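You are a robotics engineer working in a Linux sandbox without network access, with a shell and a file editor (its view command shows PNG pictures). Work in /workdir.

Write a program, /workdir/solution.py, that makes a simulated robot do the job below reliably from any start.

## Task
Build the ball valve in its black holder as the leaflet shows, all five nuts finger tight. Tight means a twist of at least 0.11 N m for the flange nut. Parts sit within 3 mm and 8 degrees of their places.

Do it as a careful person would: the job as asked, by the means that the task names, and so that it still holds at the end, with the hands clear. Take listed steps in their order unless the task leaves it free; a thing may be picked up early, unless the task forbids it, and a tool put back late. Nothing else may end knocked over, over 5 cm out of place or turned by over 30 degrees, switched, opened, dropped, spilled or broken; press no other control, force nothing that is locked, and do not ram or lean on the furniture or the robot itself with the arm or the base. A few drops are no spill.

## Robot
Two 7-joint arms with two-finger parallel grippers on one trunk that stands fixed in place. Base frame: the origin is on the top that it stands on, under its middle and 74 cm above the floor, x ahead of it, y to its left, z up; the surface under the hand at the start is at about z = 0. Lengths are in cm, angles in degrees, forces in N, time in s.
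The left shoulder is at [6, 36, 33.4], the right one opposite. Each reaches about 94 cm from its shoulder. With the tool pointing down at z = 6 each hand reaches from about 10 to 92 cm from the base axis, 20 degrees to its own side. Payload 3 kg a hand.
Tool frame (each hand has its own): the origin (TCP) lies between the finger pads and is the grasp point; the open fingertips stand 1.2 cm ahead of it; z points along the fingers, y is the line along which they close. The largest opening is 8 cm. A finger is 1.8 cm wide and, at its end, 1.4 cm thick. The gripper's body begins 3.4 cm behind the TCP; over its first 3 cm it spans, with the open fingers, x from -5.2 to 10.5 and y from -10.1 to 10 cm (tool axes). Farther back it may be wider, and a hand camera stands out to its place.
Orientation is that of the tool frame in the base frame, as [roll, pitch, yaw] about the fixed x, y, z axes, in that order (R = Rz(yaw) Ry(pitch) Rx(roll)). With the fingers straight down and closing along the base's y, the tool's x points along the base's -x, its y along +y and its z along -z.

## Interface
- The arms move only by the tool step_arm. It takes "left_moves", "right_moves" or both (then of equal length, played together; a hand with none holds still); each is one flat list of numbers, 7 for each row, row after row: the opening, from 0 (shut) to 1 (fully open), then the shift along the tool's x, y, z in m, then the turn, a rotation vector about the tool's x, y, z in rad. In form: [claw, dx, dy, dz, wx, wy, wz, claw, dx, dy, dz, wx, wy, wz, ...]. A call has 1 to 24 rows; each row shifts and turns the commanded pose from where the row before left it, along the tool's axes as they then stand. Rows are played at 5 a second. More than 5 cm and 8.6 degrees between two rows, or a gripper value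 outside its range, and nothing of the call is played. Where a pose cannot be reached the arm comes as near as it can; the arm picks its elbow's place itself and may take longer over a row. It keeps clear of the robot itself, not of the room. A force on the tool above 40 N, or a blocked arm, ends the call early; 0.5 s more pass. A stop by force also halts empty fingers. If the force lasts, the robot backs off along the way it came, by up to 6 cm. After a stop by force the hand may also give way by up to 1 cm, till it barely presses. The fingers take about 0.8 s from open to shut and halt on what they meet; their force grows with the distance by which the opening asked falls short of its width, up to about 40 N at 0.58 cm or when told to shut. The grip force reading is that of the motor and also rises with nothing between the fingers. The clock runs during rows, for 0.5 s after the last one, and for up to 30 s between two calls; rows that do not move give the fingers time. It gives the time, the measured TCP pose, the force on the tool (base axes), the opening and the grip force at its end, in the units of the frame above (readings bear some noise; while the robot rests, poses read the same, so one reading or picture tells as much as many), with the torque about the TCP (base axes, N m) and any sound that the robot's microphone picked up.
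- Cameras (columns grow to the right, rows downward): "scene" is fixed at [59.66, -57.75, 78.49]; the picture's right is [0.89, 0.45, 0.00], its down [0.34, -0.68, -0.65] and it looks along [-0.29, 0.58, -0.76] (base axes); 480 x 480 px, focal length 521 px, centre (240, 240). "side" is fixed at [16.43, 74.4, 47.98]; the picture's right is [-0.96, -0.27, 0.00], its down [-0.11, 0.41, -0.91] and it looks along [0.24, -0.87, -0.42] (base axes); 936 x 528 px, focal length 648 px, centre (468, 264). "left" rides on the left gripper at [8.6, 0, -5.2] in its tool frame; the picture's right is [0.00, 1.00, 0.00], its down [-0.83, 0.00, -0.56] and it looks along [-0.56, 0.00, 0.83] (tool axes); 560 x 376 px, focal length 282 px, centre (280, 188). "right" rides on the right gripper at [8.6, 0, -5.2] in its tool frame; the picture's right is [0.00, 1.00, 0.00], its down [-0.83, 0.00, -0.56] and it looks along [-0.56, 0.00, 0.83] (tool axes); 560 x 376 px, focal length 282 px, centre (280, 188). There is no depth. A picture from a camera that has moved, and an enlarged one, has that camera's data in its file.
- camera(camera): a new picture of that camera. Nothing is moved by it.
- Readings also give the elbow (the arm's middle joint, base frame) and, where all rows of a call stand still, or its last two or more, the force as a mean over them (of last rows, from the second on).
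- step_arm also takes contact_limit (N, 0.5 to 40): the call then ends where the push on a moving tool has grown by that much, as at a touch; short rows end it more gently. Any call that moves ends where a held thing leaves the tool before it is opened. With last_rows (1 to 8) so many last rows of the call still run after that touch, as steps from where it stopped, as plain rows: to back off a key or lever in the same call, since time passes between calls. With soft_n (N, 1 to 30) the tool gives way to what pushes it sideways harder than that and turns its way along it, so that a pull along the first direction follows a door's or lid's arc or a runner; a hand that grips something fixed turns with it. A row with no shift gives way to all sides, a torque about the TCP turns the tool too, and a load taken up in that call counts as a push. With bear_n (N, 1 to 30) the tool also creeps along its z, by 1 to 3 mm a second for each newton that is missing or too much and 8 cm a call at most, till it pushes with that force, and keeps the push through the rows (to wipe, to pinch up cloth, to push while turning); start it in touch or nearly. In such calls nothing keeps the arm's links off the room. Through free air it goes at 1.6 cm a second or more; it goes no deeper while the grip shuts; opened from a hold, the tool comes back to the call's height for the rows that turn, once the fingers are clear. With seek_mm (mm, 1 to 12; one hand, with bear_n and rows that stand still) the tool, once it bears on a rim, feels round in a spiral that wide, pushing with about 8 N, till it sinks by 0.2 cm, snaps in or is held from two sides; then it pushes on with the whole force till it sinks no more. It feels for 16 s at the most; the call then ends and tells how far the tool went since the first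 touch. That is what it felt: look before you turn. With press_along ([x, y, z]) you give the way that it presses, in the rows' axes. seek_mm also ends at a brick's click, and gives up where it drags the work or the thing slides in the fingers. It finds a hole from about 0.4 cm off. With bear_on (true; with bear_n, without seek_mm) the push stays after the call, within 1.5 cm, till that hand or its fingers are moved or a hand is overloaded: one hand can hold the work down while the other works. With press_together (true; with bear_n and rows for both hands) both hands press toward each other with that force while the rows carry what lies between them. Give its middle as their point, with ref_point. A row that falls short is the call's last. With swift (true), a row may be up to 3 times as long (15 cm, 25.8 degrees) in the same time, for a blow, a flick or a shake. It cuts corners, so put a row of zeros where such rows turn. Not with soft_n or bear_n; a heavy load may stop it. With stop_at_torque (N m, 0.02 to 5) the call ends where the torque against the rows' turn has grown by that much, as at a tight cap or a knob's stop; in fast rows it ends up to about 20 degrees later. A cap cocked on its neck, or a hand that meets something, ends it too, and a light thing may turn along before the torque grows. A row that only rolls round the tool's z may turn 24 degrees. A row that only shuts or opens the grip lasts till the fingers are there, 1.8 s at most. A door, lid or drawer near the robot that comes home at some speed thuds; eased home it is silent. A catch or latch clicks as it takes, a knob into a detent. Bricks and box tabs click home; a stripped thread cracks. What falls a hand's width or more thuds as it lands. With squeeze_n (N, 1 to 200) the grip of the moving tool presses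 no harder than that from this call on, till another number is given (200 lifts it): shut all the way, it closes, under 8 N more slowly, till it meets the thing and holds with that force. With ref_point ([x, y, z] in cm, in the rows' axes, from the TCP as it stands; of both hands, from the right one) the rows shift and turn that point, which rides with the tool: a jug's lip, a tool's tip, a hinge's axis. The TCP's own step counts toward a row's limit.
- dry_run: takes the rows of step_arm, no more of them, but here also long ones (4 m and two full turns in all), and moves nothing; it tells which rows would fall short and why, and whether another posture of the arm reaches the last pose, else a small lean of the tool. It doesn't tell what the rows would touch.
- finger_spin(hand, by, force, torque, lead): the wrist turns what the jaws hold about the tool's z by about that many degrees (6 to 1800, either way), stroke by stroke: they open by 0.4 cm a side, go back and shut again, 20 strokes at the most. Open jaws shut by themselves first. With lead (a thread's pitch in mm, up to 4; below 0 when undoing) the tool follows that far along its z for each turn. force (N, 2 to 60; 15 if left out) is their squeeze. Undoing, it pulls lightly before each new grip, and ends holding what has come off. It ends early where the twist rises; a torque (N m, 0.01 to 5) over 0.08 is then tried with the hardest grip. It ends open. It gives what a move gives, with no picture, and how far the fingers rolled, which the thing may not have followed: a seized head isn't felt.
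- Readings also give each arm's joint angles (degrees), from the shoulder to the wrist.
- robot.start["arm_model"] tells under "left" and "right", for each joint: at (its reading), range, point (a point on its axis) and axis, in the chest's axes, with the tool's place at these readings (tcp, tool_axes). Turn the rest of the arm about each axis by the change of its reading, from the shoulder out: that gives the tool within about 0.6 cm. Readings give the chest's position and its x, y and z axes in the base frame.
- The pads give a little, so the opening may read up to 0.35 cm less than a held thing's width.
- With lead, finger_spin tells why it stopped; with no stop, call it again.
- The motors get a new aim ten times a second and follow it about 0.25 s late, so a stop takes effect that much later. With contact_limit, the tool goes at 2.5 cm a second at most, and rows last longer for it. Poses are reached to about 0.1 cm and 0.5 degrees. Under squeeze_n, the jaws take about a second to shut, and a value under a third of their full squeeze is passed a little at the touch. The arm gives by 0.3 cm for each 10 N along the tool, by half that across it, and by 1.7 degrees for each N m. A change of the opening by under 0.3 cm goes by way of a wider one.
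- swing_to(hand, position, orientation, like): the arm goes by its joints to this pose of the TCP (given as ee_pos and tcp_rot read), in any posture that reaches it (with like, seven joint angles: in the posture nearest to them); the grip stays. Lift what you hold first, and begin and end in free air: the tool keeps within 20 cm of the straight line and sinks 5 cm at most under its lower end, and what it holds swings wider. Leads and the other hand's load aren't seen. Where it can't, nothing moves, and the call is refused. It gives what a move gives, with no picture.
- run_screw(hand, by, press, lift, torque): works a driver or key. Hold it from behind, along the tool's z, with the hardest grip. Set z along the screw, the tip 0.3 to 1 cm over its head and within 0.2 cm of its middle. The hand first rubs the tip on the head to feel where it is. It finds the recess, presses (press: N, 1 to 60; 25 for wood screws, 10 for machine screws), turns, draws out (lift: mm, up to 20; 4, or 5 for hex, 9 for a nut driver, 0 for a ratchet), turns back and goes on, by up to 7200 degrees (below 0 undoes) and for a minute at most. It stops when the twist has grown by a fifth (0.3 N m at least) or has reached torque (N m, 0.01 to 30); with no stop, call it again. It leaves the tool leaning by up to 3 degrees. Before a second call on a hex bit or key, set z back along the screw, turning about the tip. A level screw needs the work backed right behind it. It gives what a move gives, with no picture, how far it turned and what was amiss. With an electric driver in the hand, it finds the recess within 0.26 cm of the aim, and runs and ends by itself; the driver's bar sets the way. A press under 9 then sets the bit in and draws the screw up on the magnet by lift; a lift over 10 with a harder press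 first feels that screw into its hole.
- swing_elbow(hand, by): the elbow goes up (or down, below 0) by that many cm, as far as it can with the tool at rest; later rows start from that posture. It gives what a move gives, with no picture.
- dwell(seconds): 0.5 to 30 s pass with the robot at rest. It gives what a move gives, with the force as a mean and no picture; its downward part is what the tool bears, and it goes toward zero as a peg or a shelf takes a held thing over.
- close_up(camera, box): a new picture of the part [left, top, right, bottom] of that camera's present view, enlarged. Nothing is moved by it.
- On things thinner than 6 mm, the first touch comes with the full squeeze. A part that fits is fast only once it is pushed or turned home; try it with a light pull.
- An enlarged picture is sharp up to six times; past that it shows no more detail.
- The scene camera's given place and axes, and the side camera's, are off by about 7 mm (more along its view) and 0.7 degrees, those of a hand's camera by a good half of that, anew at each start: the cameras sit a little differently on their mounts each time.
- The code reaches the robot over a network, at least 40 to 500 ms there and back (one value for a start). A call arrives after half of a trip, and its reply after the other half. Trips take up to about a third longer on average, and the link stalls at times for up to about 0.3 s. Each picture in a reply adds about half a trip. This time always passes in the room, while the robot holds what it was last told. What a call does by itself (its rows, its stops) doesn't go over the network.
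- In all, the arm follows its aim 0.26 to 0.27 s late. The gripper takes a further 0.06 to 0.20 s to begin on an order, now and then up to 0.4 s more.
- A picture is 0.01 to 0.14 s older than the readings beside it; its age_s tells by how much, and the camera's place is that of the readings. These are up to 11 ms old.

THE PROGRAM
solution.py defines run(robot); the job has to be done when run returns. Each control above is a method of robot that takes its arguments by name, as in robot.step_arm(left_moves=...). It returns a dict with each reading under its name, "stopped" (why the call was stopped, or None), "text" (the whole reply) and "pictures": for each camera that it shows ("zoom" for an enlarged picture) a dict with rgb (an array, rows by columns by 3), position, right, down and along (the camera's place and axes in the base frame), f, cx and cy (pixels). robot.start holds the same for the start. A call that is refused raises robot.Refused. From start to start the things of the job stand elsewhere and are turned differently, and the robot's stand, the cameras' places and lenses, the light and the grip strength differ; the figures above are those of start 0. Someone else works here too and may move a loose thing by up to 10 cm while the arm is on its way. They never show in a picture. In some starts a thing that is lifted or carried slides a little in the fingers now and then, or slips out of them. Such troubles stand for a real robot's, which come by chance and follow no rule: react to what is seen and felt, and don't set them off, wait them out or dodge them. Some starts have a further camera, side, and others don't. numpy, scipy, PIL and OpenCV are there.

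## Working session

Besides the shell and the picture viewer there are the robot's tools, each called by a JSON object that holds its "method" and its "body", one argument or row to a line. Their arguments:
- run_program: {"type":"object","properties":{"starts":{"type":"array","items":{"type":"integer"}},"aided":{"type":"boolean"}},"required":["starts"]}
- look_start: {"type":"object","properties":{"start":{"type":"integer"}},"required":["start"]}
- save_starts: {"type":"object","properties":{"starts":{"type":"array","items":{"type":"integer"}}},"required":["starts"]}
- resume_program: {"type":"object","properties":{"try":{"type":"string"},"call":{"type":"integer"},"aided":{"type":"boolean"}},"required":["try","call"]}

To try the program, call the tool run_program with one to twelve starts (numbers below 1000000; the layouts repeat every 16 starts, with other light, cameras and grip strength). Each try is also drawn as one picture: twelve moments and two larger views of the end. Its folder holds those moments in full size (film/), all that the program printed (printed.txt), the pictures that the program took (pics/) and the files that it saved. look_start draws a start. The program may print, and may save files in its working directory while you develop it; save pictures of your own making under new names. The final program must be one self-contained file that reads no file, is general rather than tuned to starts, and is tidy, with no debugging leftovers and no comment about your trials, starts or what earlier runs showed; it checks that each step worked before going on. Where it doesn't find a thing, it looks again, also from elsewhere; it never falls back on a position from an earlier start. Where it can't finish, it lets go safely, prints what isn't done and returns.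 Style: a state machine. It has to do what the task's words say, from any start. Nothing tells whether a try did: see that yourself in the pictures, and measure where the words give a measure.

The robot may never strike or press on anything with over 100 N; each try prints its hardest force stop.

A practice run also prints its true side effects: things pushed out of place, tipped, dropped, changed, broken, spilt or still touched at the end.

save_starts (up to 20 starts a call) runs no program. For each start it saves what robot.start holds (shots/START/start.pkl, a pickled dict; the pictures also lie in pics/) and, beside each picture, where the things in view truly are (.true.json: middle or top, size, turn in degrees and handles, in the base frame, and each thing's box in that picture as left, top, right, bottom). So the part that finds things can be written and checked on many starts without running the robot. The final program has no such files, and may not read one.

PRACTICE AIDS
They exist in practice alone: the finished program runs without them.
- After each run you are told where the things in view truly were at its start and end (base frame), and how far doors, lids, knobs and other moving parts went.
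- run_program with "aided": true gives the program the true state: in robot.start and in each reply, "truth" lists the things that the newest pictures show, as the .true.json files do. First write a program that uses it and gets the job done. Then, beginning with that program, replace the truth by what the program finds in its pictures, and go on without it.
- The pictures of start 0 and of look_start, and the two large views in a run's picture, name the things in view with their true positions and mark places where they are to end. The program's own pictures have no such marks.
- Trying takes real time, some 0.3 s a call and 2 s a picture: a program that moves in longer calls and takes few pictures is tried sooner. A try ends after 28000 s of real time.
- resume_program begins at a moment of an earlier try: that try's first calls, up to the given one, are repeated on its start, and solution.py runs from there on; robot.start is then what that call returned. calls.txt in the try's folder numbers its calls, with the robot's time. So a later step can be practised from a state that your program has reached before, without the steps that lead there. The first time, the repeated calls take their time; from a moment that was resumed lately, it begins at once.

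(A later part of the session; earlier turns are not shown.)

```bash
cd /workdir; cat src/f_kinematics.py src/g_terrain.py src/h_arm.py
```

```text
# ---------------------------------------------------------------- kinematics


class Chain:
    """One arm's joints; all methods work on many postures at once."""

    EASY = np.radians([0, 0, 0, 110, 0, 70, -45])
    PULL = np.array([0.2, 0.3, 1.0, 0.2, 0.5, 0.3, 0.1])

    def __init__(self, model, chest):
        self.zero = np.radians(model["at"])
        self.low, self.high = np.radians(model["range"]).T
        self.points = apply(chest, model["point"])
        self.axes = unit(model["axis"]) @ chest[:3, :3].T
        axes = Rotation.from_matrix(np.transpose(model["tool_axes"])).as_matrix()
        self.tool = chest @ frame(model["tcp"], axes)
        self.cross = np.array([np.cross(np.eye(3), axis) for axis in self.axes])

    def forward(self, joints):
        """The tool poses, and each joint's point and axis."""
        delta = (joints - self.zero)[..., None, None]
        turns = np.eye(3) + np.sin(delta) * self.cross + (1 - np.cos(delta)) * (self.cross @ self.cross)
        moves = np.zeros(turns.shape[:2] + (4, 4))
        moves[..., :3, :3] = turns
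        moves[..., :3, 3] = self.points - np.einsum("njab,jb->nja", turns, self.points)
        moves[..., 3, 3] = 1
        for k in range(1, 7):
            moves[:, k] = moves[:, k - 1] @ moves[:, k]
        points = np.einsum("njab,jb->nja", moves[..., :3, :3], self.points) + moves[..., :3, 3]
        return moves[:, 6] @ self.tool, points, np.einsum("njab,jb->nja", moves[..., :3, :3], self.axes)

    def solve(self, goals, seeds, rounds=40, ease=0.0):
        """Postures near the seeds that reach the goals, and which of them do."""
        joints = np.array(seeds, float)
        for k in range(rounds + 1):
            tools, points, axes = self.forward(joints)
            twist = Rotation.from_matrix(goals[:, :3, :3] @ tools[:, :3, :3].transpose(0, 2, 1)).as_rotvec()
            error = np.c_[(goals[:, :3, 3] - tools[:, :3, 3]) / 30, twist]
            if k == rounds:
                return joints, np.abs(error).max(1) < 0.004
            jacobian = np.concatenate([np.cross(axes, tools[:, None, :3, 3] - points) / 30, axes], axis=2)
            mapping = jacobian @ np.linalg.inv(jacobian.transpose(0, 2, 1) @ jacobian + 0.002 * np.eye(6))
            crowding = np.maximum(self.low + 0.3 - joints, 0) - np.maximum(joints - self.high + 0.3, 0)
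            wish = (ease * self.PULL * (self.EASY - joints) + 0.5 * crowding) * (k < rounds - 4)
            step = wish + np.einsum("nja,na->nj", mapping, error - np.einsum("nja,nj->na", jacobian, wish))
            step /= np.maximum(np.abs(step).max(1, keepdims=True) / 0.5, 1)
            joints = np.clip(joints + step, self.low, self.high)

    def margin(self, joints, first=0):
        """Degrees left to the nearest limit of the joints from the first on."""
        return np.degrees(np.minimum(joints - self.low, self.high - joints)[..., first:].min(-1))

    def seeds(self, goals, elbow=0.0):
        """Elbow-up first guesses that face the goals."""
        seeds = np.tile(self.EASY, (len(goals), 1))
        sight = goals[:, :3, 3] - 21 * goals[:, :3, 2] - self.points[0]
        seeds[:, 0] = (np.arctan2(sight[:, 1], sight[:, 0]) - np.radians(elbow)) * self.axes[0, 2]
        seeds[:, 2] = np.radians(elbow) * self.axes[0, 2]
        tools, _, axes = self.forward(seeds)
        rolled = np.einsum("na,na->n", np.cross(tools[:, :3, 1], goals[:, :3, 1]), axes[:, 6])
        seeds[:, 6] += np.arctan2(rolled, np.einsum("na,na->n", tools[:, :3, 1], goals[:, :3, 1]))
        return np.clip(seeds, self.low, self.high)


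# ---------------------------------------------------------------- keeping clear


def block_points(slab, spacing):
    """Points on a block's front face and along its edges, or all round a cylinder."""
    if slab.outline.radius:
        heights = np.linspace(slab.low, slab.high, 4)
        return np.array([[*xy, z] for xy in slab.outline.sample(spacing)[0] for z in heights])
    low, high = slab.hull().min(0), slab.hull().max(0)
    points = np.array(list(itertools.product(*(np.linspace(a, b, int(np.ceil((b - a) / spacing)) + 1)
                                               for a, b in zip(low, high)))))
    faces = (np.isclose(points, low) | np.isclose(points, high)).sum(1)
    return points[(faces >= 2) | np.isclose(points[:, 2], high[2])]


FINGER_POINTS = np.vstack([block_points(slab, spacing) for slab, spacing in zip(finger_blocks(0.002), (0.3, 0.5, 0.6) * 2)])
BODY_POINTS = np.vstack([block_points(slab, spacing)
                         for slab, spacing in zip(HAND_BLOCKS, (0.6, 1.0, 0.8, 0.8, 0.8, 2.0, 2.5))])


def finger_points(opening):
    return FINGER_POINTS + np.outer(np.sign(FINGER_POINTS[:, 1]) * opening / 2, Y)


class Terrain:
    """Height maps of everything on the table, each grown sideways by one of the margins."""

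    MARGINS = (0.1, 0.3, 0.8)
    CORNER, CELLS, CELL = np.array([-30.0, -105.0]), (1350, 2100), 0.1

    def __init__(self, bodies):
        self.maps = np.zeros((len(self.MARGINS), *self.CELLS), np.float32)
        hulls = [apply(pose, slab.hull()) for shape, pose in bodies for slab in shape.solids]
        for hull in sorted(hulls, key=lambda points: points[:, 2].max()):
            cells = (hull[:, :2] - self.CORNER)[:, ::-1] / self.CELL - 0.5
            polygon = cv2.convexHull(np.round(cells * 16).astype(np.int32))
            for heights, margin in zip(self.maps, self.MARGINS):
                cv2.fillConvexPoly(heights, polygon, hull[:, 2].max(), shift=4)
                cv2.polylines(heights, [polygon], True, hull[:, 2].max(), round(2 * margin / self.CELL) - 1, shift=4)

    def height(self, points, level=0):
        cells = ((np.asarray(points)[..., :2] - self.CORNER) / self.CELL).astype(np.int32)
        return self.maps[level, np.clip(cells[..., 0], 0, self.CELLS[0] - 1), np.clip(cells[..., 1], 0, self.CELLS[1] - 1)]

    def gaps(self, poses, points):
        """For each pose and margin, how far the lowest of the points stays above what is under it."""
        placed = points @ poses[:, :3, :3].transpose(0, 2, 1) + poses[:, None, :3, 3]
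        return np.stack([(placed[..., 2] - self.height(placed, level)).min(1) for level in range(len(self.MARGINS))], axis=1)

    def hand_gaps(self, poses, *openings):
        fingers = np.vstack([finger_points(opening) for opening in openings])
        return np.minimum(self.gaps(poses, fingers), self.gaps(poses, BODY_POINTS) - 0.15)

    def in_sight(self, point, eye):
        ray = point + np.outer(np.arange(3.0, np.linalg.norm(eye - point), 0.5), unit(eye - point))
        return bool((ray[:, 2] > self.height(ray, 2)).all())


# ---------------------------------------------------------------- the arms

CRUISE = 33.0  # the height from which a hand may swing freely over the leaflet
WIDE_OPEN = 8.0
DOWN = turn(Y, 180)
FOLDED, ERECT = (-45, 0, 100, 0, 125, 0), (0, 0, 55, 0, 125, 0)  # joints two to seven


def pointing(yaw, pitch=0.0):
    """Fingers down, the camera looking toward yaw; a positive pitch steepens its view."""
    return turn(Z, yaw) @ turn(Y, pitch) @ DOWN


def at_height(pose, z):
    return shift(z=z - pose[2, 3]) @ pose


class Arm:
    """One arm with its gripper and camera.  Both arms share the readings."""

    def __init__(self, robot, name, readings):
        self.robot, self.name, self.readings = robot, name, readings
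        chest = frame(readings["chest position"], np.transpose(readings["chest axes"]))
        self.chain = Chain(readings["arm_model"][name], chest)
        self.base = self.chain.points[0] * [1, 1, 0]
        self.mount = np.eye(4)
        self.camera_offset = np.zeros(3)
        self.aim = self.pose
        self.claw = WIDE_OPEN
        self.parked = None
        self.room = None
        self.steadying = False

    @property
    def pose(self):
        rotation = Rotation.from_euler("xyz", self.readings[f"{self.name}_tcp_rot"], degrees=True)
        return frame(self.readings[f"{self.name}_ee_pos"], rotation.as_matrix())

    @property
    def joints(self):
        return np.radians(self.readings[f"{self.name}_joint angles"])

    @property
    def opening(self):
        return self.readings[f"{self.name}_opening"]

    def bearing(self, point):
        return np.degrees(np.arctan2(*(point - self.base)[1::-1]))

    def postures(self, poses):
        """A roomy elbow-up posture for each pose, and its degrees to the nearest joint limit (-1: out of reach)."""
        elbows = np.repeat([0.0, 40.0, -40.0], len(poses))
        goals = np.tile(poses, (3, 1, 1))
        joints, reached = self.chain.solve(goals, self.chain.seeds(goals, elbows), 30, 0.1)
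        margins = np.where(reached, self.chain.margin(joints), -1).reshape(3, -1)
        best = np.argmax(np.minimum(margins, 8) - [[0], [0.5], [0.5]], axis=0)
        each = np.arange(len(poses))
        return joints.reshape(3, -1, 7)[best, each], margins[best, each]

    def rolls(self, degrees, sink):
        """Quick rows that roll the tool about its own axis and shift it along that."""
        count = int(np.ceil(abs(degrees) / 23.5))
        return [[self.claw / WIDE_OPEN, 0, 0, sink / 100 / count, 0, 0, np.radians(degrees) / count]] * count

    def rows(self, poses, step, turn_step=8.0):
        rows, last = [], self.aim
        for pose in poses:
            count = int(np.ceil(max(distance(last, pose) / step, angle_of(inverse(last) @ pose) / turn_step, 1e-3)))
            path = [between(last, pose, k / count) for k in range(count + 1)]
            for a, b in zip(path, path[1:]):
                change = inverse(a) @ b
                rows.append([self.claw / WIDE_OPEN, *(change[:3, 3] / 100), *rotvec(change)])
            last = pose
        return rows

    def play(self, rows, **options):
        """Play rows and return why they were stopped, if they were."""
        stopped = None
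        for first in range(0, len(rows), 24):
            batch = np.array(rows[first:first + 24], float)
            reply = self.robot.step_arm(**{f"{self.name}_moves": batch.ravel().tolist()}, **options)
            self.readings.update(reply)
            self.parked, stopped = None, reply["stopped"]
            for row in batch:
                self.aim = self.aim @ frame(100 * row[1:4], Rotation.from_rotvec(row[4:]).as_matrix())
            astray = distance(self.aim, self.pose) > 0.8 or angle_of(inverse(self.aim) @ self.pose) > 5
            if stopped or astray or "out of reach" in reply["text"]:
                self.aim = self.pose
                return stopped or "out of reach"
        return stopped

    def move(self, *poses, step=4.0, turn_step=8.0, **options):
        return self.play(self.rows(poses, step, turn_step), **options)

    def home_in(self, *poses, **options):
        """A move whose first stretch makes up for how far the tool now stands from its aim."""
        lag = self.aim @ inverse(self.pose)
        return self.move(*[lag @ pose for pose in poses], **options)

    def sink_to(self, pose):
        """Come straight down to the pose, ever more gently, unless something is in the way."""
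        return self.move(shift(z=1.6) @ pose, step=1.5) or self.move(shift(z=0.45) @ pose, step=0.25, contact_limit=4) \
            or self.home_in(pose, step=0.15, contact_limit=4)

    def feel_in(self):
        """Bear down lightly and feel round till what is held sinks in."""
        self.play(self.pause(2), bear_n=6, seek_mm=3, press_along=(-self.aim[2, :3]).tolist())
        self.aim = self.pose

    def can_move(self, *poses):
        rows = np.array(self.rows(poses, 1e3, 1e3))
        return "fall short" not in self.robot.dry_run(**{f"{self.name}_moves": rows.ravel().tolist()})["text"]

    def pause(self, count=1):
        """Rows that stand still, so that the fingers can move."""
        return [[self.claw / WIDE_OPEN, 0, 0, 0, 0, 0, 0]] * count

    def set_opening(self, opening):
        self.claw = min(opening, WIDE_OPEN)
        return self.play(self.pause(2))

    def rise(self, height=CRUISE):
        if self.aim[2, 3] < height - 1 and self.move(at_height(self.aim, height)):
            self.move(at_height(self.aim, height))

    def swing(self, pose, joints):
        """Go by the joints, if that way is clear of the room, and say whether it got there."""
        way = self.chain.forward(np.linspace(self.joints, joints, 16)[2:])[0]
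        if self.room.hand_gaps(way, WIDE_OPEN)[:, 2].min() < 0:
            return False
        angles = Rotation.from_matrix(pose[:3, :3]).as_euler("xyz", degrees=True)
        try:
            reply = self.robot.swing_to(hand=self.name, position=pose[:3, 3].tolist(), orientation=angles.tolist(),
                                        like=np.degrees(joints).tolist())
        except self.robot.Refused:
            return False
        self.readings.update(reply)
        arrived = not reply["stopped"] and distance(pose, self.pose) < 0.6
        self.aim, self.parked = pose if arrived else self.pose, None
        return arrived

    def stand(self, posture, heading):
        joints = np.radians([np.clip(heading, -155, 155) * self.chain.axes[0, 2], *posture])
        return self.swing(self.chain.forward(joints[None])[0][0], joints)

    def travel(self, pose, joints):
        """Rise and swing to a high pose, if need be by way of the folded posture."""
        self.rise()
        if self.swing(pose, joints):
            return True
        if not all(self.stand(FOLDED, self.bearing(at[:3, 3])) for at in (self.aim, pose)):
            return False
        return self.swing(pose, joints)

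    def get_above(self, tool, joints):
        """Travel to a high pose from which the tool can sink straight to this pose, and say whether it can."""
        for height in (CRUISE, CRUISE - 6, CRUISE - 12):
            high = at_height(tool, max(height, tool[2, 3] + 6))
            (posture,), (reached,) = self.chain.solve(high[None], joints[None])
            if reached and self.chain.margin(posture) > 2:
                return self.travel(high, posture) and self.can_move(tool)
        return False

    def park(self, away_from):
        """Fold up; if the other arm is to work close by, turn away from there as well."""
        side = np.sign(self.base[1])
        near = np.linalg.norm((away_from - self.base)[:2]) < 38
        wanted = side * (np.clip(side * self.bearing(2 * self.base - away_from) % 360, 90, 150) if near else 15)
        if self.steadying or self.parked is not None and (not near or abs(wanted - self.parked) < 15):
            return
        if self.parked is None:
            self.rise()
            self.stand(FOLDED, self.bearing(self.aim[:3, 3]))
        if self.stand(FOLDED, wanted):
            if near:
                self.stand(ERECT, wanted)
            self.parked = wanted

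    def picture(self, point=None, size=None):
        """A view from the hand's camera, enlarged round the point so that it is size cm high."""
        if point is None:
            reply = self.robot.camera(camera=self.name)
        else:
            lens = self.readings["lenses"][self.name]
            local = apply(inverse(self.pose @ CAMERA @ self.mount), point)
            whole = np.array(lens["rgb"].shape[1::-1])
            box = whole * np.clip(size * lens["f"] / local[2] / whole[1], 1 / 6, 1)
            corner = np.clip(local[:2] / local[2] * lens["f"] + whole / 2 - box / 2, 0, whole - box)
            reply = self.robot.close_up(camera=self.name, box=np.r_[corner, corner + box].round().astype(int).tolist())
        picture, = reply["pictures"].values()
        view = View({**picture, "position": picture["position"] - self.camera_offset}, self.mount)
        view.blockers.append((Shape(finger_blocks(self.opening), 5.0), self.pose))
        return view
```

```bash
cd /workdir; cat src/i_bench.py
```

```text
# ---------------------------------------------------------------- what is known of the bench


class Trouble(Exception):
    """Something did not go as it should."""


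@dataclass
class Goals:
    """Poses to which a part may be brought, what each costs, and from how high above them it may be let go."""
    poses: np.ndarray
    costs: np.ndarray
    drop: float


class Bench:
    """Where things stand, and the looking that finds it out."""

    WALL = Shape([block((-150, 150), (47, 60), (0, 200))], 50.0)
    TABLE = np.array([(x, y, 0) for x in np.arange(-45, 54, 2.5) for y in np.arange(-30, 29, 2.5)])

    def __init__(self, robot, wanted):
        readings = {**robot.start, "lenses": robot.start["pictures"]}
        self.arms = [Arm(robot, name, readings) for name in ("left", "right")]
        self.active = None
        self.holder = self.leaflet = self.room = self.ground = None
        self.calibrated = False
        self.wanted = wanted  # the kind of each part that is still loose
        self.built = {}  # the poses of the parts that are in place, by their shapes
        self.spots = []
        self.blanks = []  # spots that turned out to be nothing
        self.chart()

    def bulky(self):
        bodies = [(TRUNK, np.eye(4))] + [(ARM_FOOT, frame(arm.base)) for arm in self.arms]
        bodies += [(Shape(HAND_BLOCKS + finger_blocks(arm.opening), 5.0), arm.pose) for arm in self.arms if arm.steadying]
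        return bodies + ([] if self.leaflet is None else [(LEAFLET_STAND, self.leaflet)])

    def fixed(self):
        return [] if self.holder is None else [(shape, self.holder) for shape in (HOLDER, TRAYS, RACKS, PEGS)]

    def scenery(self):
        return self.bulky() + self.fixed() + ([] if self.holder is None else [(self.WALL, self.holder)])

    def assembly(self):
        return [(shape, pose) for shape, poses in self.built.items() for pose in poses]

    def chart(self):
        self.room = Terrain(self.scenery() + self.assembly())
        self.ground = Terrain([] if self.holder is None else [(TRAYS, self.holder), (SHOULDERS, self.holder)])
        for arm in self.arms:
            arm.room = self.room

    def terrain(self, without=None):
        """Everything on the table but one spot or one built part's shape."""
        berths = [(TRUNK_BERTH, np.eye(4))] + [(ARM_BERTH, frame(arm.base)) for arm in self.arms]
        return Terrain(self.scenery() + berths + [body for body in self.assembly() if body[0] is not without]
                       + [spot.body for spot in self.spots if spot is not without])

    def blocked(self, view):
        """The view, knowing what may stand in its way."""
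        view.blockers += [(RACKS, self.holder), (HOLDER, self.holder)] + self.assembly()
        return view

    def close_view(self, arm, point, size):
        return self.blocked(arm.picture(point, size))

    def other(self, arm):
        return self.arms[1 - self.arms.index(arm)]

    def use(self, arm, *points):
        """Get the other arm out of the way of work at these points."""
        other = self.other(arm)
        other.park(min(points, key=lambda point: np.linalg.norm(point - other.base)))
        self.active = arm

    def awkwardness(self, arm, point):
        return 0.02 * abs(np.linalg.norm(point - arm.base) - 47) + 0.28 * (arm is not self.active)

    def arms_for(self, point):
        """Both arms, the better placed one first."""
        return sorted(self.arms, key=lambda arm: self.awkwardness(arm, point))

    def look(self, arm, point, size, unlike=(), pitches=(0, 16, 32), height=CRUISE):
        """A view of the point from a high place, from another side than the earlier views, or None."""
        poses = np.array([aimed(pointing(arm.bearing(point) + yaw, pitch), point, height)
                          for yaw in range(-180, 180, 30) for pitch in pitches])
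        eyes = (poses @ CAMERA)[:, :3, 3]
        joints, margins = arm.postures(poses)
        usable = (margins > 3) & (self.room.hand_gaps(poses, WIDE_OPEN)[:, 2] > 2)
        costs = np.abs(joints - arm.joints).max(1) + 3 * np.array([not self.room.in_sight(point, eye) for eye in eyes])
        costs += 0.03 * (pitches[-1] - np.tile(pitches, 12)) * (size > 20)
        for view in unlike:
            costs += 0.12 * np.maximum(42 - np.array([angle_between(eye - point, view.eye - point) for eye in eyes]), 0)
        for k in [k for k in np.argsort(costs) if usable[k]][:4]:
            self.use(arm, point)
            if arm.travel(poses[k], joints[k]):
                return self.masked(arm.picture(point, size) if size < 70 else arm.picture())
        return None

    def masked(self, view):
        for shape, pose in self.bulky():
            view.mask(shape.solids, pose)
        return view

    def find_fixtures(self):
        """Find the holder, the trays and the leaflet, and calibrate both hand cameras on the holder."""
        for point in np.array([[34, 0, 0], [34, 25, 0], [34, -25, 0], [50, 0, 0], [25, 0, 0]], float):
            arm = self.arms_for(point)[0]
            view = self.look(arm, point, 70, pitches=(32,), height=43)
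            self.holder = find_holder(view) if view else None
            if self.holder is not None:
                break
        else:
            raise Trouble("the holder is not to be seen")
        self.chart()
        views = []
        for x in (0, -15, 15, 0):
            views += filter(None, [self.look(arm, apply(self.holder, [x, 17, 3]), 70, views, (16, 32), 43)])
            self.leaflet = find_leaflet(views, self.holder) if views else None
            if self.leaflet is not None:
                break
        else:
            raise Trouble("the leaflet is not to be seen")
        self.chart()
        self.calibrate()

    def calibrate(self):
        middle = apply(self.holder, [0, 0, 4])
        views, offsets = {}, []
        for arm in sorted(self.arms, key=lambda arm: arm is not self.active):
            self.use(arm, middle)
            views[arm] = []
            for yaw, pitch, height, aside in ((0, 30, CRUISE, 17), (0, 30, CRUISE, -17), (-80, 5, CRUISE, 0),
                                              (80, 5, CRUISE, 0), (70, 15, 15, 0), (0, 5, 15, 0), (-70, 15, 15, 0)):
                choices = np.array([aimed(pointing(arm.bearing(middle) + yaw + extra, pitch), middle, height) @ shift(y=aside)
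                                    for extra in (0, -20, 20, -40, 40)])
                high = np.array([at_height(pose, CRUISE) for pose in choices])
                joints, margins = arm.postures(np.concatenate([high, choices]))
                usable = (margins.reshape(2, -1).min(0) > 3) & (self.room.hand_gaps(choices, WIDE_OPEN)[:, 2] > 2)
                for k in np.flatnonzero(usable)[:2]:
                    if arm.travel(high[k], joints[k]) and (height == CRUISE or not arm.move(choices[k])):
                        views[arm].append(arm.picture(middle, 17))
                        offsets.append(views[arm][-1].reported[:3, 3] - (arm.pose @ CAMERA)[:3, 3])
                        break
        offset = np.median(offsets, axis=0)
        for view in itertools.chain(*views.values()):
            view.reported = shift(*-offset) @ view.reported
        mounts, self.holder = calibrate(views, self.holder)
        for arm in self.arms:
            arm.mount, arm.camera_offset = mounts[arm], arm.camera_offset + offset
            if len(views[arm]) < 4 or support(HOLDER_MARKS, self.holder, views[arm], 0.06) < 0.5:
                raise Trouble(f"the {arm.name} camera could not be calibrated")
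        self.calibrated = True
        self.chart()

    def sweep(self, points):
        """Views from above that between them show these points of the table."""
        points = points[Terrain(self.bulky() + [(HOLDER, self.holder)]).height(points, 2) < 1]
        views, tries = [], np.zeros(len(points))
        while len(points):
            nearer = np.argmin([np.linalg.norm(points - arm.base, axis=1) for arm in self.arms], axis=0)
            own = (nearer == self.arms.index(self.active)) ^ (tries == 1)
            arm = self.active = self.active if own.any() else self.other(self.active)
            pool = points[own] if own.any() else points
            near = np.linalg.norm(pool[:, None] - pool, axis=2) < 15
            group = pool[near[np.argmax(near.sum(1))]]
            middle = group[np.argmin(np.linalg.norm(group - group.mean(0), axis=1))]
            view = self.look(arm, middle, 29, height=CRUISE + 4)
            tries[np.linalg.norm(points - middle, axis=1) < 8] += 1
            left = tries < 3
            if view:
                view.mask(HOLDER.solids, self.holder)
                views.append(view)
                left &= ~view.shows(points, 20)
            points, tries = points[left], tries[left]
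        return views

    def survey(self, around=None, radius=16):
        """Note what lies on the table, or on the part of it round a point."""
        area = apply(self.holder, self.TABLE) if around is None else around * [1, 1, 0] + grid(radius, 2.5)
        area = area[apply(inverse(self.holder), area)[:, 1] < 30]
        views = self.sweep(area)
        racked = [spot for spot in self.spots if spot.kind is SEAT]
        for view in views:
            view.mask(LEAFLET_STAND.solids, self.leaflet, 8)
            for shape, pose in [(RACKS, self.holder)] + self.assembly() + [spot.body for spot in racked]:
                view.mask(shape.solids, pose, 2)
        self.spots = [spot for spot in self.spots if spot in racked or np.linalg.norm(area - spot.point, axis=1).min() > 4]
        wanted = [kind for kind in KINDS if self.wanted.count(kind) > len(racked) * (kind is SEAT)]
        self.spots += find_spots(views, area, self.spots + self.blanks, wanted, self.ground)
        pegs = apply(self.holder, PEGS.rims[0])
        for spot in self.spots:
            if not spot.views and np.linalg.norm((pegs - spot.point)[:, :2], axis=1).min() < 1:
                spot.guesses = {kind: (pose, worth - 0.15) for kind, (pose, worth) in spot.guesses.items()}

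    def note_racks(self):
        """The racks' places are worth a close look in any case."""
        for kind, (x, y) in zip((SEAT, SEAT, BALL), (*SEAT_RACKS, BALL_CUP)):
            pose = self.holder @ shift(x, y, 0.8 - kind.lowest(UPRIGHT))
            if kind in self.wanted and not any(spot.covers(pose[:3, 3], 1) for spot in self.spots):
                self.spots.append(Spot(pose[:3, 3], {kind: (pose, 0.8)}))

    def examine(self, spot, kind):
        """Look closely at a spot to learn what lies there, and just how."""
        point, size = spot.guesses[kind][0][:3, 3], 2 * kind.reach + 5
        kinds = [each for each in spot.guesses if each is kind or each in self.wanted and spot.merit(each) > 0.6]
        views = []
        for arm in self.arms_for(point):
            while len(views) < 3 and (view := self.look(arm, point, size, views)):
                views.append(self.blocked(view))
                if len(views) > 1:
                    spot.guesses = {each: locate(each, views, point, 1.5, self.ground, each is kind) for each in kinds}
                    if not 0.6 < spot.merit(kind) < 0.95:
                        break
            if len(views) > 1:
                break
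        spot.views = views
        if len(views) < 2 or spot.kind is None or spot.merit(spot.kind) < (0.8 if spot.kind.reach < 4 else 0.74):
            self.spots.remove(spot)
            self.blanks.append(Spot(point, {kind: (frame(point), 0.0)}))
            return False
        found = spot.kind
        spot.guesses = {found: (settled(found, spot.pose, views, self.ground), spot.merit(found))}
        spot.point = spot.pose[:3, 3]
        self.spots = [other for other in self.spots if other.views or not spot.covers(other.pose[:3, 3], 0.5)]
        return found is kind

    def find(self, kind, passed=()):
        """A part of this kind, freshly examined.  Where one has gone from its spot, it is sought round there."""
        self.blanks = []
        for surveys in range(3):
            if surveys:
                self.note_racks()
                self.survey()
            for _ in range(8):
                spots = [spot for spot in self.spots if spot.promise(kind) > 0.3 and spot not in passed]
                if not spots:
                    break
                spot = max(spots, key=lambda spot: spot.promise(kind))
                sure = spot.kind is kind and spot.merit(kind) > 0.85
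                if self.examine(spot, kind):
                    if self.wanted.count(kind) == 1:
                        self.forget(kind, spot)
                    return spot
                if sure and spot not in self.spots:
                    self.survey(spot.point)
        raise Trouble(f"no {kind.name} is to be seen")

    def resting_places(self, kind, arm, terrain):
        """Goals on three open stretches of the table.  Upright is best; a part on its side should point at the arm."""
        points = apply(self.holder, self.TABLE)
        under = terrain.height(points[:, None] + grid(min(kind.reach, 7.5) + 2.5, 0.7), 2)
        crowding = (terrain.height(points[:, None] + grid(22, 3)) > 5).mean(1)
        costs = 8 * crowding + [self.awkwardness(arm, point) for point in points]
        costs += 0.1 * np.maximum(np.linalg.norm(points - arm.base, axis=1) - 60, 0)
        costs += 100 * ((np.ptp(under, axis=1) > 0.1) | (under.max(1) > 1))
        rests = [rest for rest in kind.rests if tilt_of(rest) < 1 or 85 < tilt_of(rest) < 105]
        if kind in (NUT, PACKING_RING, BUSH):  # these drop upright from a slant
            rests += spun([turn(Y, tilt) @ turn(Z, 30) for tilt in (18, 30)], 20)
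        poses, worths = [], []
        for _ in range(3):
            k = np.argmin(costs)
            for rest in rests:
                poses.append(shift(*points[k, :2], under[k].max() - kind.lowest(rest)) @ rest)
                astray = angle_between(rest[:3, 2], arm.base - points[k]) / 90
                worths.append(tilt_of(rest) / 50 + (3 + astray) * (tilt_of(rest) > 60))
            costs += 50 * (np.linalg.norm(points - points[k], axis=1) < 15)
        poses = (np.array(poses)[:, None] @ np.array(kind.twins)).reshape(-1, 4, 4)
        return Goals(poses, np.repeat(worths, len(kind.twins)), 0.3 if kind in (BALL, SEAT) else 0.7)

    def forget(self, kind, but):
        """No other spot can be of this kind."""
        for spot in self.spots:
            if spot is not but:
                spot.guesses.pop(kind, None)
        self.spots = [spot for spot in self.spots if spot.guesses]


def aimed(attitude, point, height):
    """The tool pose of this attitude and height whose camera looks at the point."""
    camera = attitude @ CAMERA
    away = (height + camera[2, 3] - point[2]) / camera[2, 2]
    return frame(point + away * camera[:3, 2] - camera[:3, 3]) @ attitude
```

```bash
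cd /workdir; cat src/j_grips.py src/k_nuts.py
```

```text
# ---------------------------------------------------------------- grips

FINGERTIP = 1.2
HOVER = 4.5
STROKE = 60.0  # degrees that a nut is turned between two grips


@dataclass
class Pinch:
    """Where a part may be taken between the fingers, in the part's own frame."""
    centre: tuple
    width: float
    face: tuple  # half the level length and half the height of the faces that the pads meet
    depth: float  # how far the fingertips should reach past the centre
    slants: tuple  # pitches of the hand about the line along which the fingers close
    yaws: tuple = (0,)
    rolls: tuple = (0,)  # tilts of that line against the part
    asides: tuple = (0,)  # shifts of the hand across its pads
    cost: float = 0.0
    exact: bool = True  # if not, the part may shift as the pads close, and has to be laid down and taken anew
    endwise: bool = False  # the fingers close along the part's axis


def either_way(*angles):
    return tuple(sorted({sign * angle for angle in angles for sign in (1, -1)}))


def toppled(centre, diameter, face, height, yaws=(0,)):
    """The pinches for a small round part that lies on its side or upside down."""
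    return [Pinch(centre, diameter, face, 0.4, STEEP, yaws, asides=either_way(0, 0.4), cost=0.5, exact=False),
            Pinch((0, 0, 0), height, (0.4, 0.4 * diameter), 0.5, either_way(0, 15), yaws, either_way(0, 10),
                  cost=0.8, exact=False, endwise=True)]


LEVEL, LEANING = either_way(0, 4, 8, 12, 20), either_way(0, 10, 20, 30, 40)
STEEP = either_way(48, 56, 64, 72, 82, 100, 120, 135, 143)
ALL_ROUND = tuple(range(0, 180, 15))
PINCHES = {
    SEAT: [Pinch((0, 0, 1.5), 0.62, (1.2, 0.38), 0.6, LEANING, (90,)),
           Pinch((0, 0, 0.9), 3.8, (0.3, 0.5), 0.5, STEEP, cost=0.5, exact=False)],
    BALL: [Pinch((0, 0, 7.0), 0.81, (0.4, 0.45), 0.4, LEANING, (0, 90)),
           Pinch((0, 0, 5.4), 1.19, (0, 0.5), 0.5, either_way(35, 48, 56, 64, 72), ALL_ROUND, cost=0.8),
           Pinch((0, 0, 3.4), 1.19, (0, 0.5), 0.6, either_way(64, 82, 100), ALL_ROUND, cost=0.8, exact=False)],
    THRUST_WASHER: [Pinch((0, 0, 0), 2.2, (0, 0.135), 0.45, LEVEL)],
    GASKET: [Pinch((x, 0, 0), 5.6, (0.5, 0.1), 0.5, LEVEL, rolls=either_way(0, 3, 6, 9, 12), cost=cost)
             for x, cost in ((3.0, 0), (2.4, 0.3), (1.5, 0.6), (0, 1))],
    BONNET: [Pinch((0, 0, 1.65), 2.8, (0, 0.6), 0.25, LEANING, ALL_ROUND)],
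    NUT: [Pinch((0, 0, 0.05), 1.3, (0.35, 0.5), 0.25, LEANING),
          Pinch((0, 0, 0.05), 1.5, (0, 0.5), 0.25, LEANING, (30,), cost=0.5),
          *toppled((0, 0, -0.55), 1.66, (0, 0), 1.18, (0, 30))],
    PACKING_RING: [Pinch((0, 0, 0), 2.0, (0, 0.37), 0.22, LEANING), *toppled((0, 0, 0), 2.0, (0, 0.37), 0.76)],
    BUSH: [Pinch((0, 0, 0.25), 2.73, (0, 0.37), 0.3, LEANING), *toppled((0, 0, 0.25), 2.73, (0, 0.37), 1.28)],
    LEVER: [Pinch((x, 0, 0), 1.93, (0.9, 0.26), 0.6, LEANING, (yaw,), rolls, cost=cost, exact=rolls == (0,))
            for x, yaw, cost in ((-2.8, 0, 0), (-1.6, 0, 0.5), (0, 0, 1), (-2.8, 180, 2))
            for rolls in ((0,), either_way(12, 24))],
    STEEL_WASHER: [Pinch((0, 0, 0), 2.15, (0, 0.1), 0.3, LEVEL)],
}


class Grip:
    """One pinch with one attitude of the hand.  tool is the hand's pose in the part's frame."""

    def __init__(self, kind, pinch, yaw, slant, roll=0, aside=0):
        self.width, self.centre, self.exact = pinch.width, np.array(pinch.centre, float), pinch.exact
        self.cost = pinch.cost + abs(slant) / 90 + abs(roll) / 30 + abs(aside) / 2
        self.thin = 0 < pinch.face[1] < 0.15
        self.full_bite = min(2 * pinch.face[1], 0.6) or 0.45
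        level = frame(pinch.centre) @ turn(Z, yaw) @ turn(X, 90 * pinch.endwise)
        self.faces = apply(level, [[(a * pinch.face[0], side * pinch.width / 2, b * pinch.face[1])
                                    for a in (-1, 0, 1) for b in np.linspace(-1, 1, 7)] for side in (1, -1)])
        steep = slant not in LEANING + LEVEL
        depth = pinch.depth + pinch.width / 2 * abs(np.sin(np.radians(roll)))
        aside += 0 if steep else 0.4 * np.clip(slant / 30, -1, 1)
        self.tool = level @ turn(X, roll) @ pointing(0, slant) @ shift(aside, 0, depth - FINGERTIP)
        away = -self.tool[:3, 2] if steep else level[:3, 2]
        opening = pinch.width * (1 + abs(roll) / 100) + 0.1
        fingers = Shape(finger_blocks(opening), 5.0)
        for _ in range(30):
            deeper = frame(-0.1 * away) @ self.tool
            if max(fingers.depth(apply(inverse(deeper), kind.shape.rims[0])).max(),
                   kind.shape.depth(apply(deeper, finger_points(opening))).max()) < 0:
                break
            self.tool = frame(0.05 * away) @ self.tool

    def bite(self, held):
        """How deep the faces lie between the pads, as a share of a full bite.  held: the part in the tool's frame."""
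        x, _, z = np.moveaxis(apply(held, self.faces), -1, 0)
        return min(np.minimum(0.9 - np.abs(x), FINGERTIP - z).max(1).min() / self.full_bite, 1.0)

    def centred(self, held):
        """The part's pose in the tool's frame once the pads have closed on it."""
        centre = apply(held, self.centre)
        squared = align(held[:3, :3] @ self.tool[:3, 1], Y)
        return frame(centre * [1, 0, 1]) @ squared @ frame(-centre) @ held


@functools.cache
def grips_of(kind):
    grips = [Grip(kind, pinch, *way) for pinch in PINCHES[kind]
             for way in itertools.product(pinch.yaws, pinch.slants, pinch.rolls, pinch.asides)]
    return [grip for grip in grips if grip.bite(inverse(grip.tool)) > 0.35]


@dataclass(eq=False)
class Reach:
    """A pose of the tool for picking or placing, and the pose of the part that goes with it."""
    tool: np.ndarray
    part: np.ndarray
    cost: float
    lift: float  # how much higher the hand has to stay so as to touch nothing
    grip: Grip
    opening: float
    arm: Arm = None
    joints: np.ndarray = None

    @property
    def raised(self):
        return shift(z=self.lift) @ self.tool

    @property
    def held(self):
        return inverse(self.raised) @ self.part

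    def like(self, other):
        return self.arm is other.arm and angle_between(self.tool[:3, 2], other.tool[:3, 2]) < 15 \
            and angle_of(inverse(self.tool) @ other.tool) < 50


def lean_cost(tools):
    return np.degrees(np.arccos(np.clip(-tools[:, 2, 2], -1, 1))) / 70


def pick_options(grip, poses, least_bite, terrain):
    """The ways to close this grip on a part; poses are all the same to the eye."""
    tools = poses @ grip.tool
    usable = (tools[:, 2, 2] < -0.6) & (np.abs(tools[:, 2, 1]) < 0.6)
    poses, tools, found = poses[usable], tools[usable], {}
    for spare, extra in ((0.6, 0.4), (1.4, 0.0)) if usable.any() else ():
        gaps = terrain.hand_gaps(tools, grip.width, grip.width + spare)
        lifts = np.maximum((-0.07 if grip.thin else 0.08) - gaps[:, 0], 0)
        costs = grip.cost + extra + lean_cost(tools) + (gaps[:, 1:] + lifts[:, None] < -0.02) @ [0.6, 0.2]
        for k, (pose, tool, lift, cost) in enumerate(zip(poses, tools, lifts, costs)):
            option = Reach(tool, pose, cost, lift, grip, grip.width + spare)
            bite = grip.bite(option.held)
            option.cost += 2.5 * (1 - bite)
            if bite > least_bite and (k not in found or option.cost < found[k].cost):
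                found[k] = option
    return list(found.values())


def place_options(grip, held, goals, terrain):
    """The ways to bring the held part to one of the goals, or to just above it."""
    tools = goals.poses @ inverse(held)
    usable = (tools[:, 2, 2] < -0.3) & (np.abs(tools[:, 2, 1]) < 0.6)
    poses, tools = goals.poses[usable], tools[usable]
    if not usable.any():
        return []
    lifts = np.maximum(0.1 - terrain.hand_gaps(tools, grip.width, grip.width + 0.8), 0)
    tight = lifts[:, 1] > goals.drop
    chosen = np.where(tight, lifts[:, 0], lifts[:, 1])
    costs = 0.4 * tight + 0.15 * (lifts[:, 2] > goals.drop) + 0.6 * chosen / goals.drop + 0.5 * lean_cost(tools)
    return [Reach(tool, pose, cost, lift, grip, grip.width + 0.8)
            for tool, pose, cost, lift in zip(tools, poses, costs + goals.costs[usable], chosen) if lift <= goals.drop]


def reachable(arm, options, above):
    """Those of the options that the arm reaches, also from so far above, with their postures; the best first."""
    if not options:
        return []
    tools = np.array([option.raised for option in options])
    joints, margins = arm.postures(np.concatenate([tools, shift(z=above) @ tools]))
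    joints, margins = joints[:len(tools)], margins.reshape(2, -1).min(0)
    costs = 0.06 * np.maximum(18 - margins, 0) + 0.06 * np.abs(joints - arm.joints).max(1)
    found = [replace(option, cost=option.cost + cost, arm=arm, joints=posture)
             for option, cost, posture, margin in zip(options, costs, joints, margins) if margin > 4]
    return cheapest(found)


def cheapest(options, count=None):
    return sorted(options, key=lambda option: option.cost)[:count]


def diverse(options, count):
    """The best options, passing over those that are much like a better one."""
    chosen = []
    for option in cheapest(options):
        if len(chosen) < count and not any(option.like(other) for other in chosen):
            chosen.append(option)
    return chosen


def plan(bench, grips, poses, least_bite, goals, terrain):
    """Ways to pick a part from which the same arm can bring it to one of the goals, the best first."""
    choices, plans = [], []
    for grip in grips:
        picks = cheapest(pick_options(grip, poses, least_bite, terrain))
        places = cheapest(place_options(grip, picks[0].held, goals, terrain), 40) if picks else []
        if places:
            choices.append((picks[0].cost + places[0].cost, picks, places))
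    for least, picks, places in sorted(choices, key=lambda choice: choice[0]):
        if plans and least > cheapest(plans)[0].cost + (-0.2 if len(diverse(plans, 6)) == 6 else 1.0):
            break
        for arm in bench.arms:
            starts = reachable(arm, picks, 10)
            ends = reachable(arm, places, 8) if starts else []
            for start in starts if ends else []:
                onward = min(end.cost + 0.08 * np.abs(end.joints - start.joints).max() for end in ends)
                plans.append(replace(start, cost=start.cost + onward + bench.awkwardness(arm, start.part[:3, 3])))
    return diverse(plans, 6)


def free_options(bench, options, point):
    """The options that an arm which is not steadying the lever reaches, the best first."""
    return cheapest([replace(option, cost=option.cost + bench.awkwardness(arm, point))
                     for arm in bench.arms if not arm.steadying for option in reachable(arm, options, 10)])


def spin_options(bench, nut, home):
    """Upright poses of the hand round a nut that is home, from which it can roll half a stroke either way."""
    grip, terrain, options = cheapest(grips_of(NUT))[0], bench.terrain(without=NUT.shape), []
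    rolls = np.array([turn(Z, roll) for roll in np.linspace(-0.6, 0.7, 7) * STROKE])
    for yaw in range(0, 360, 10):
        tool = home @ turn(Z, yaw) @ grip.tool
        gaps = terrain.hand_gaps(tool @ rolls, 1.3, 2.1).min(0)
        if gaps[0] > 0:
            behind_stem = angle_between(tool[:2, 0], (bench.holder - home)[:2, 3]) < 45 and home[2, 3] < 10
            cost = (gaps[1:] < 0) @ [1.0, 0.3] + 0.4 * behind_stem
            options.append(Reach(tool, home, cost, max(nut[2, 3] - home[2, 3], 0), grip, 2.1))
    return diverse([option for option in free_options(bench, options, nut[:3, 3])
                    if option.arm.chain.margin(option.joints, 6) > STROKE], 4)


def squaring_options(bench, ball):
    """Ways to take the square of the stem, above the gland bush."""
    terrain, options = bench.terrain(without=BALL.shape), []
    for yaw, slant in itertools.product(range(0, 360, 90), either_way(0, 10, 20)):
        grip = Grip(BALL, PINCHES[BALL][0], yaw, slant)
        lift = max(0.15 - terrain.hand_gaps(ball[None] @ grip.tool, 0.8, 2.4)[0, 0], 0)
        if lift < 0.4:
            options.append(Reach(ball @ grip.tool, ball, grip.cost + lift, lift, grip, 2.4))
    return diverse(free_options(bench, options, ball[:3, 3]), 4)


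def steadying_options(bench, lever):
    """Ways to set the fingers as a fork round the lever's end, which leave room for the other hand above the stem."""
    terrain, options = bench.terrain(without=LEVER.shape), []
    for (yaw, side), slant, skew in itertools.product(((0, 1), (180, -1)), (25, 35, 45, 55, 65), either_way(0, 15, 25)):
        width = 1.93 + 2.3 * np.tan(np.radians(abs(skew))) / np.cos(np.radians(slant))
        grip = Grip(LEVER, Pinch((2.7, 0, 0), width, (0.9, 0.26), 1.2, ()), yaw + skew, side * slant)
        if terrain.hand_gaps(lever[None] @ grip.tool, width + 2)[0, 2] > 0:
            cost = abs(slant - 55) / 30 + abs(skew) / 20 + 0.5 * (side > 0)
            options.append(Reach(lever @ grip.tool, lever, cost, 0.0, grip, width + 2))
    return reachable(max(bench.arms, key=lambda arm: arm.base @ lever[:3, 0]), options, 12)[:8]


# ---------------------------------------------------------------- turning nuts

THREAD_PITCH = 0.125
SNUG = 0.1  # the twist, in N m, that ends the quick strokes
TIGHT = 0.17  # the twist that a nut is left with
TIGHT_ENOUGH = 0.12  # what has to do where the fingers keep slipping on the hexagon
PLAY = 7.0  # degrees that the hand rolls on a nut that does not turn till it bears the twist


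class Spanner:
    """A hand that stands round a nut and turns it.  Rolls count clockwise as seen from above."""

    def __init__(self, bench, reach, nut):
        self.bench, self.arm, self.reach, self.nut = bench, reach.arm, reach, nut
        self.needed = TIGHT
        self.given = 0.0  # degrees that the nut has turned under the hardest grip

    @property
    def height(self):
        """Of the nut above its place."""
        return max(self.nut[2, 3] - self.reach.part[2, 3], 0.0)

    def tool(self, roll):
        axis = self.reach.part[:3, 3]
        return shift(z=self.height) @ frame(axis) @ turn(Z, -roll) @ frame(-axis) @ self.reach.tool

    def fasten(self):
        """Run the nut down, tighten it till it has borne the twist twice running, and draw back."""
        self.arm.sink_to(self.tool(-STROKE / 2))
        tries, borne = 3 * (self.height < 0.3), 0  # slow strokes to come, and those that met the twist
        for _ in range(45):
            self.measure()
            if not tries:
                tries = 3 if self.spin(STROKE, 1.1, stop_at_torque=SNUG) else int(self.height < 0.3)
            elif not self.tighten():
                tries, borne = tries - 1, 0
            elif self.height > 0.45:  # jammed on the way down
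                self.spin(-STROKE, 0)
                tries = 0
            elif (borne := borne + 1) == 2:
                self.measure()
                self.arm.move(shift(z=HOVER) @ self.arm.aim)
                return
        raise Trouble("it does not get tight")

    def spin(self, stroke, claw, **options):
        """One turn in quick strokes; says whether they were stopped."""
        arm, rows = self.arm, []
        if angle_of(inverse(arm.pose) @ self.tool(-stroke / 2)) > 3 or distance(arm.pose, self.tool(0)) > 0.04:
            arm.home_in(self.tool(-stroke / 2))
        for opening, degrees, sink in ((claw, stroke, THREAD_PITCH * stroke / 360), (self.reach.opening, -stroke, 0)) * 6:
            arm.claw = opening
            rows += arm.pause() + arm.rolls(degrees, sink)
        stopped = arm.play(rows, **options)
        if stopped:
            arm.set_opening(self.reach.opening)
        return bool(stopped)

    def tighten(self):
        """One slow stroke with the hardest grip, set square on the flats.  Says whether the nut bore the twist."""
        arm = self.arm
        square = yaw_of(self.tool(0) @ inverse(self.reach.grip.tool)) - yaw_of(self.nut)
        arm.home_in(self.tool(wrap(square + 4, 60) - 6))
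        start, arm.claw = arm.pose, 0
        stopped = arm.play(arm.pause(2) + arm.rolls(2.5, 0) * 8, stop_at_torque=self.needed) or ""
        rolled, opening = angle_of(inverse(start) @ arm.pose), arm.opening
        arm.set_opening(self.reach.opening)
        if "torque" not in stopped and opening > self.reach.grip.width + 0.04:  # the corners have forced the fingers apart
            self.needed = max(self.needed - 0.015, TIGHT_ENOUGH)
        else:
            self.given += max(rolled - PLAY, 0)
        return "torque" in stopped and opening > 1

    def measure(self):
        """Follow the nut's height and the turn of its hexagon; the stem may hide it at some rolls."""
        poses = [shift(z=self.height) @ self.reach.part @ turn(Z, yaw) for yaw in range(0, 60, 10)]
        for roll in (None, -STROKE / 2, STROKE / 2, 0):
            if roll is not None:
                self.arm.home_in(self.tool(roll))
            view = self.bench.close_view(self.arm, self.nut[:3, 3], 4.2).without(NUT.shape)
            offsets = grid(0 if roll is None else 0.16, 0.08, np.arange(-0.25, 0.16, 0.04))
            found = search(NUT.shape, poses, [view], offsets, 0.05)[:2]
            nut, worth = best_fit(NUT, [pose for _, pose in found], [view], (0.03, 0.03, 0.1, 0.5, 0.5, 8))
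            if worth > 0.8:
                self.nut = nut
                return
        raise Trouble("it is no longer to be seen")
```

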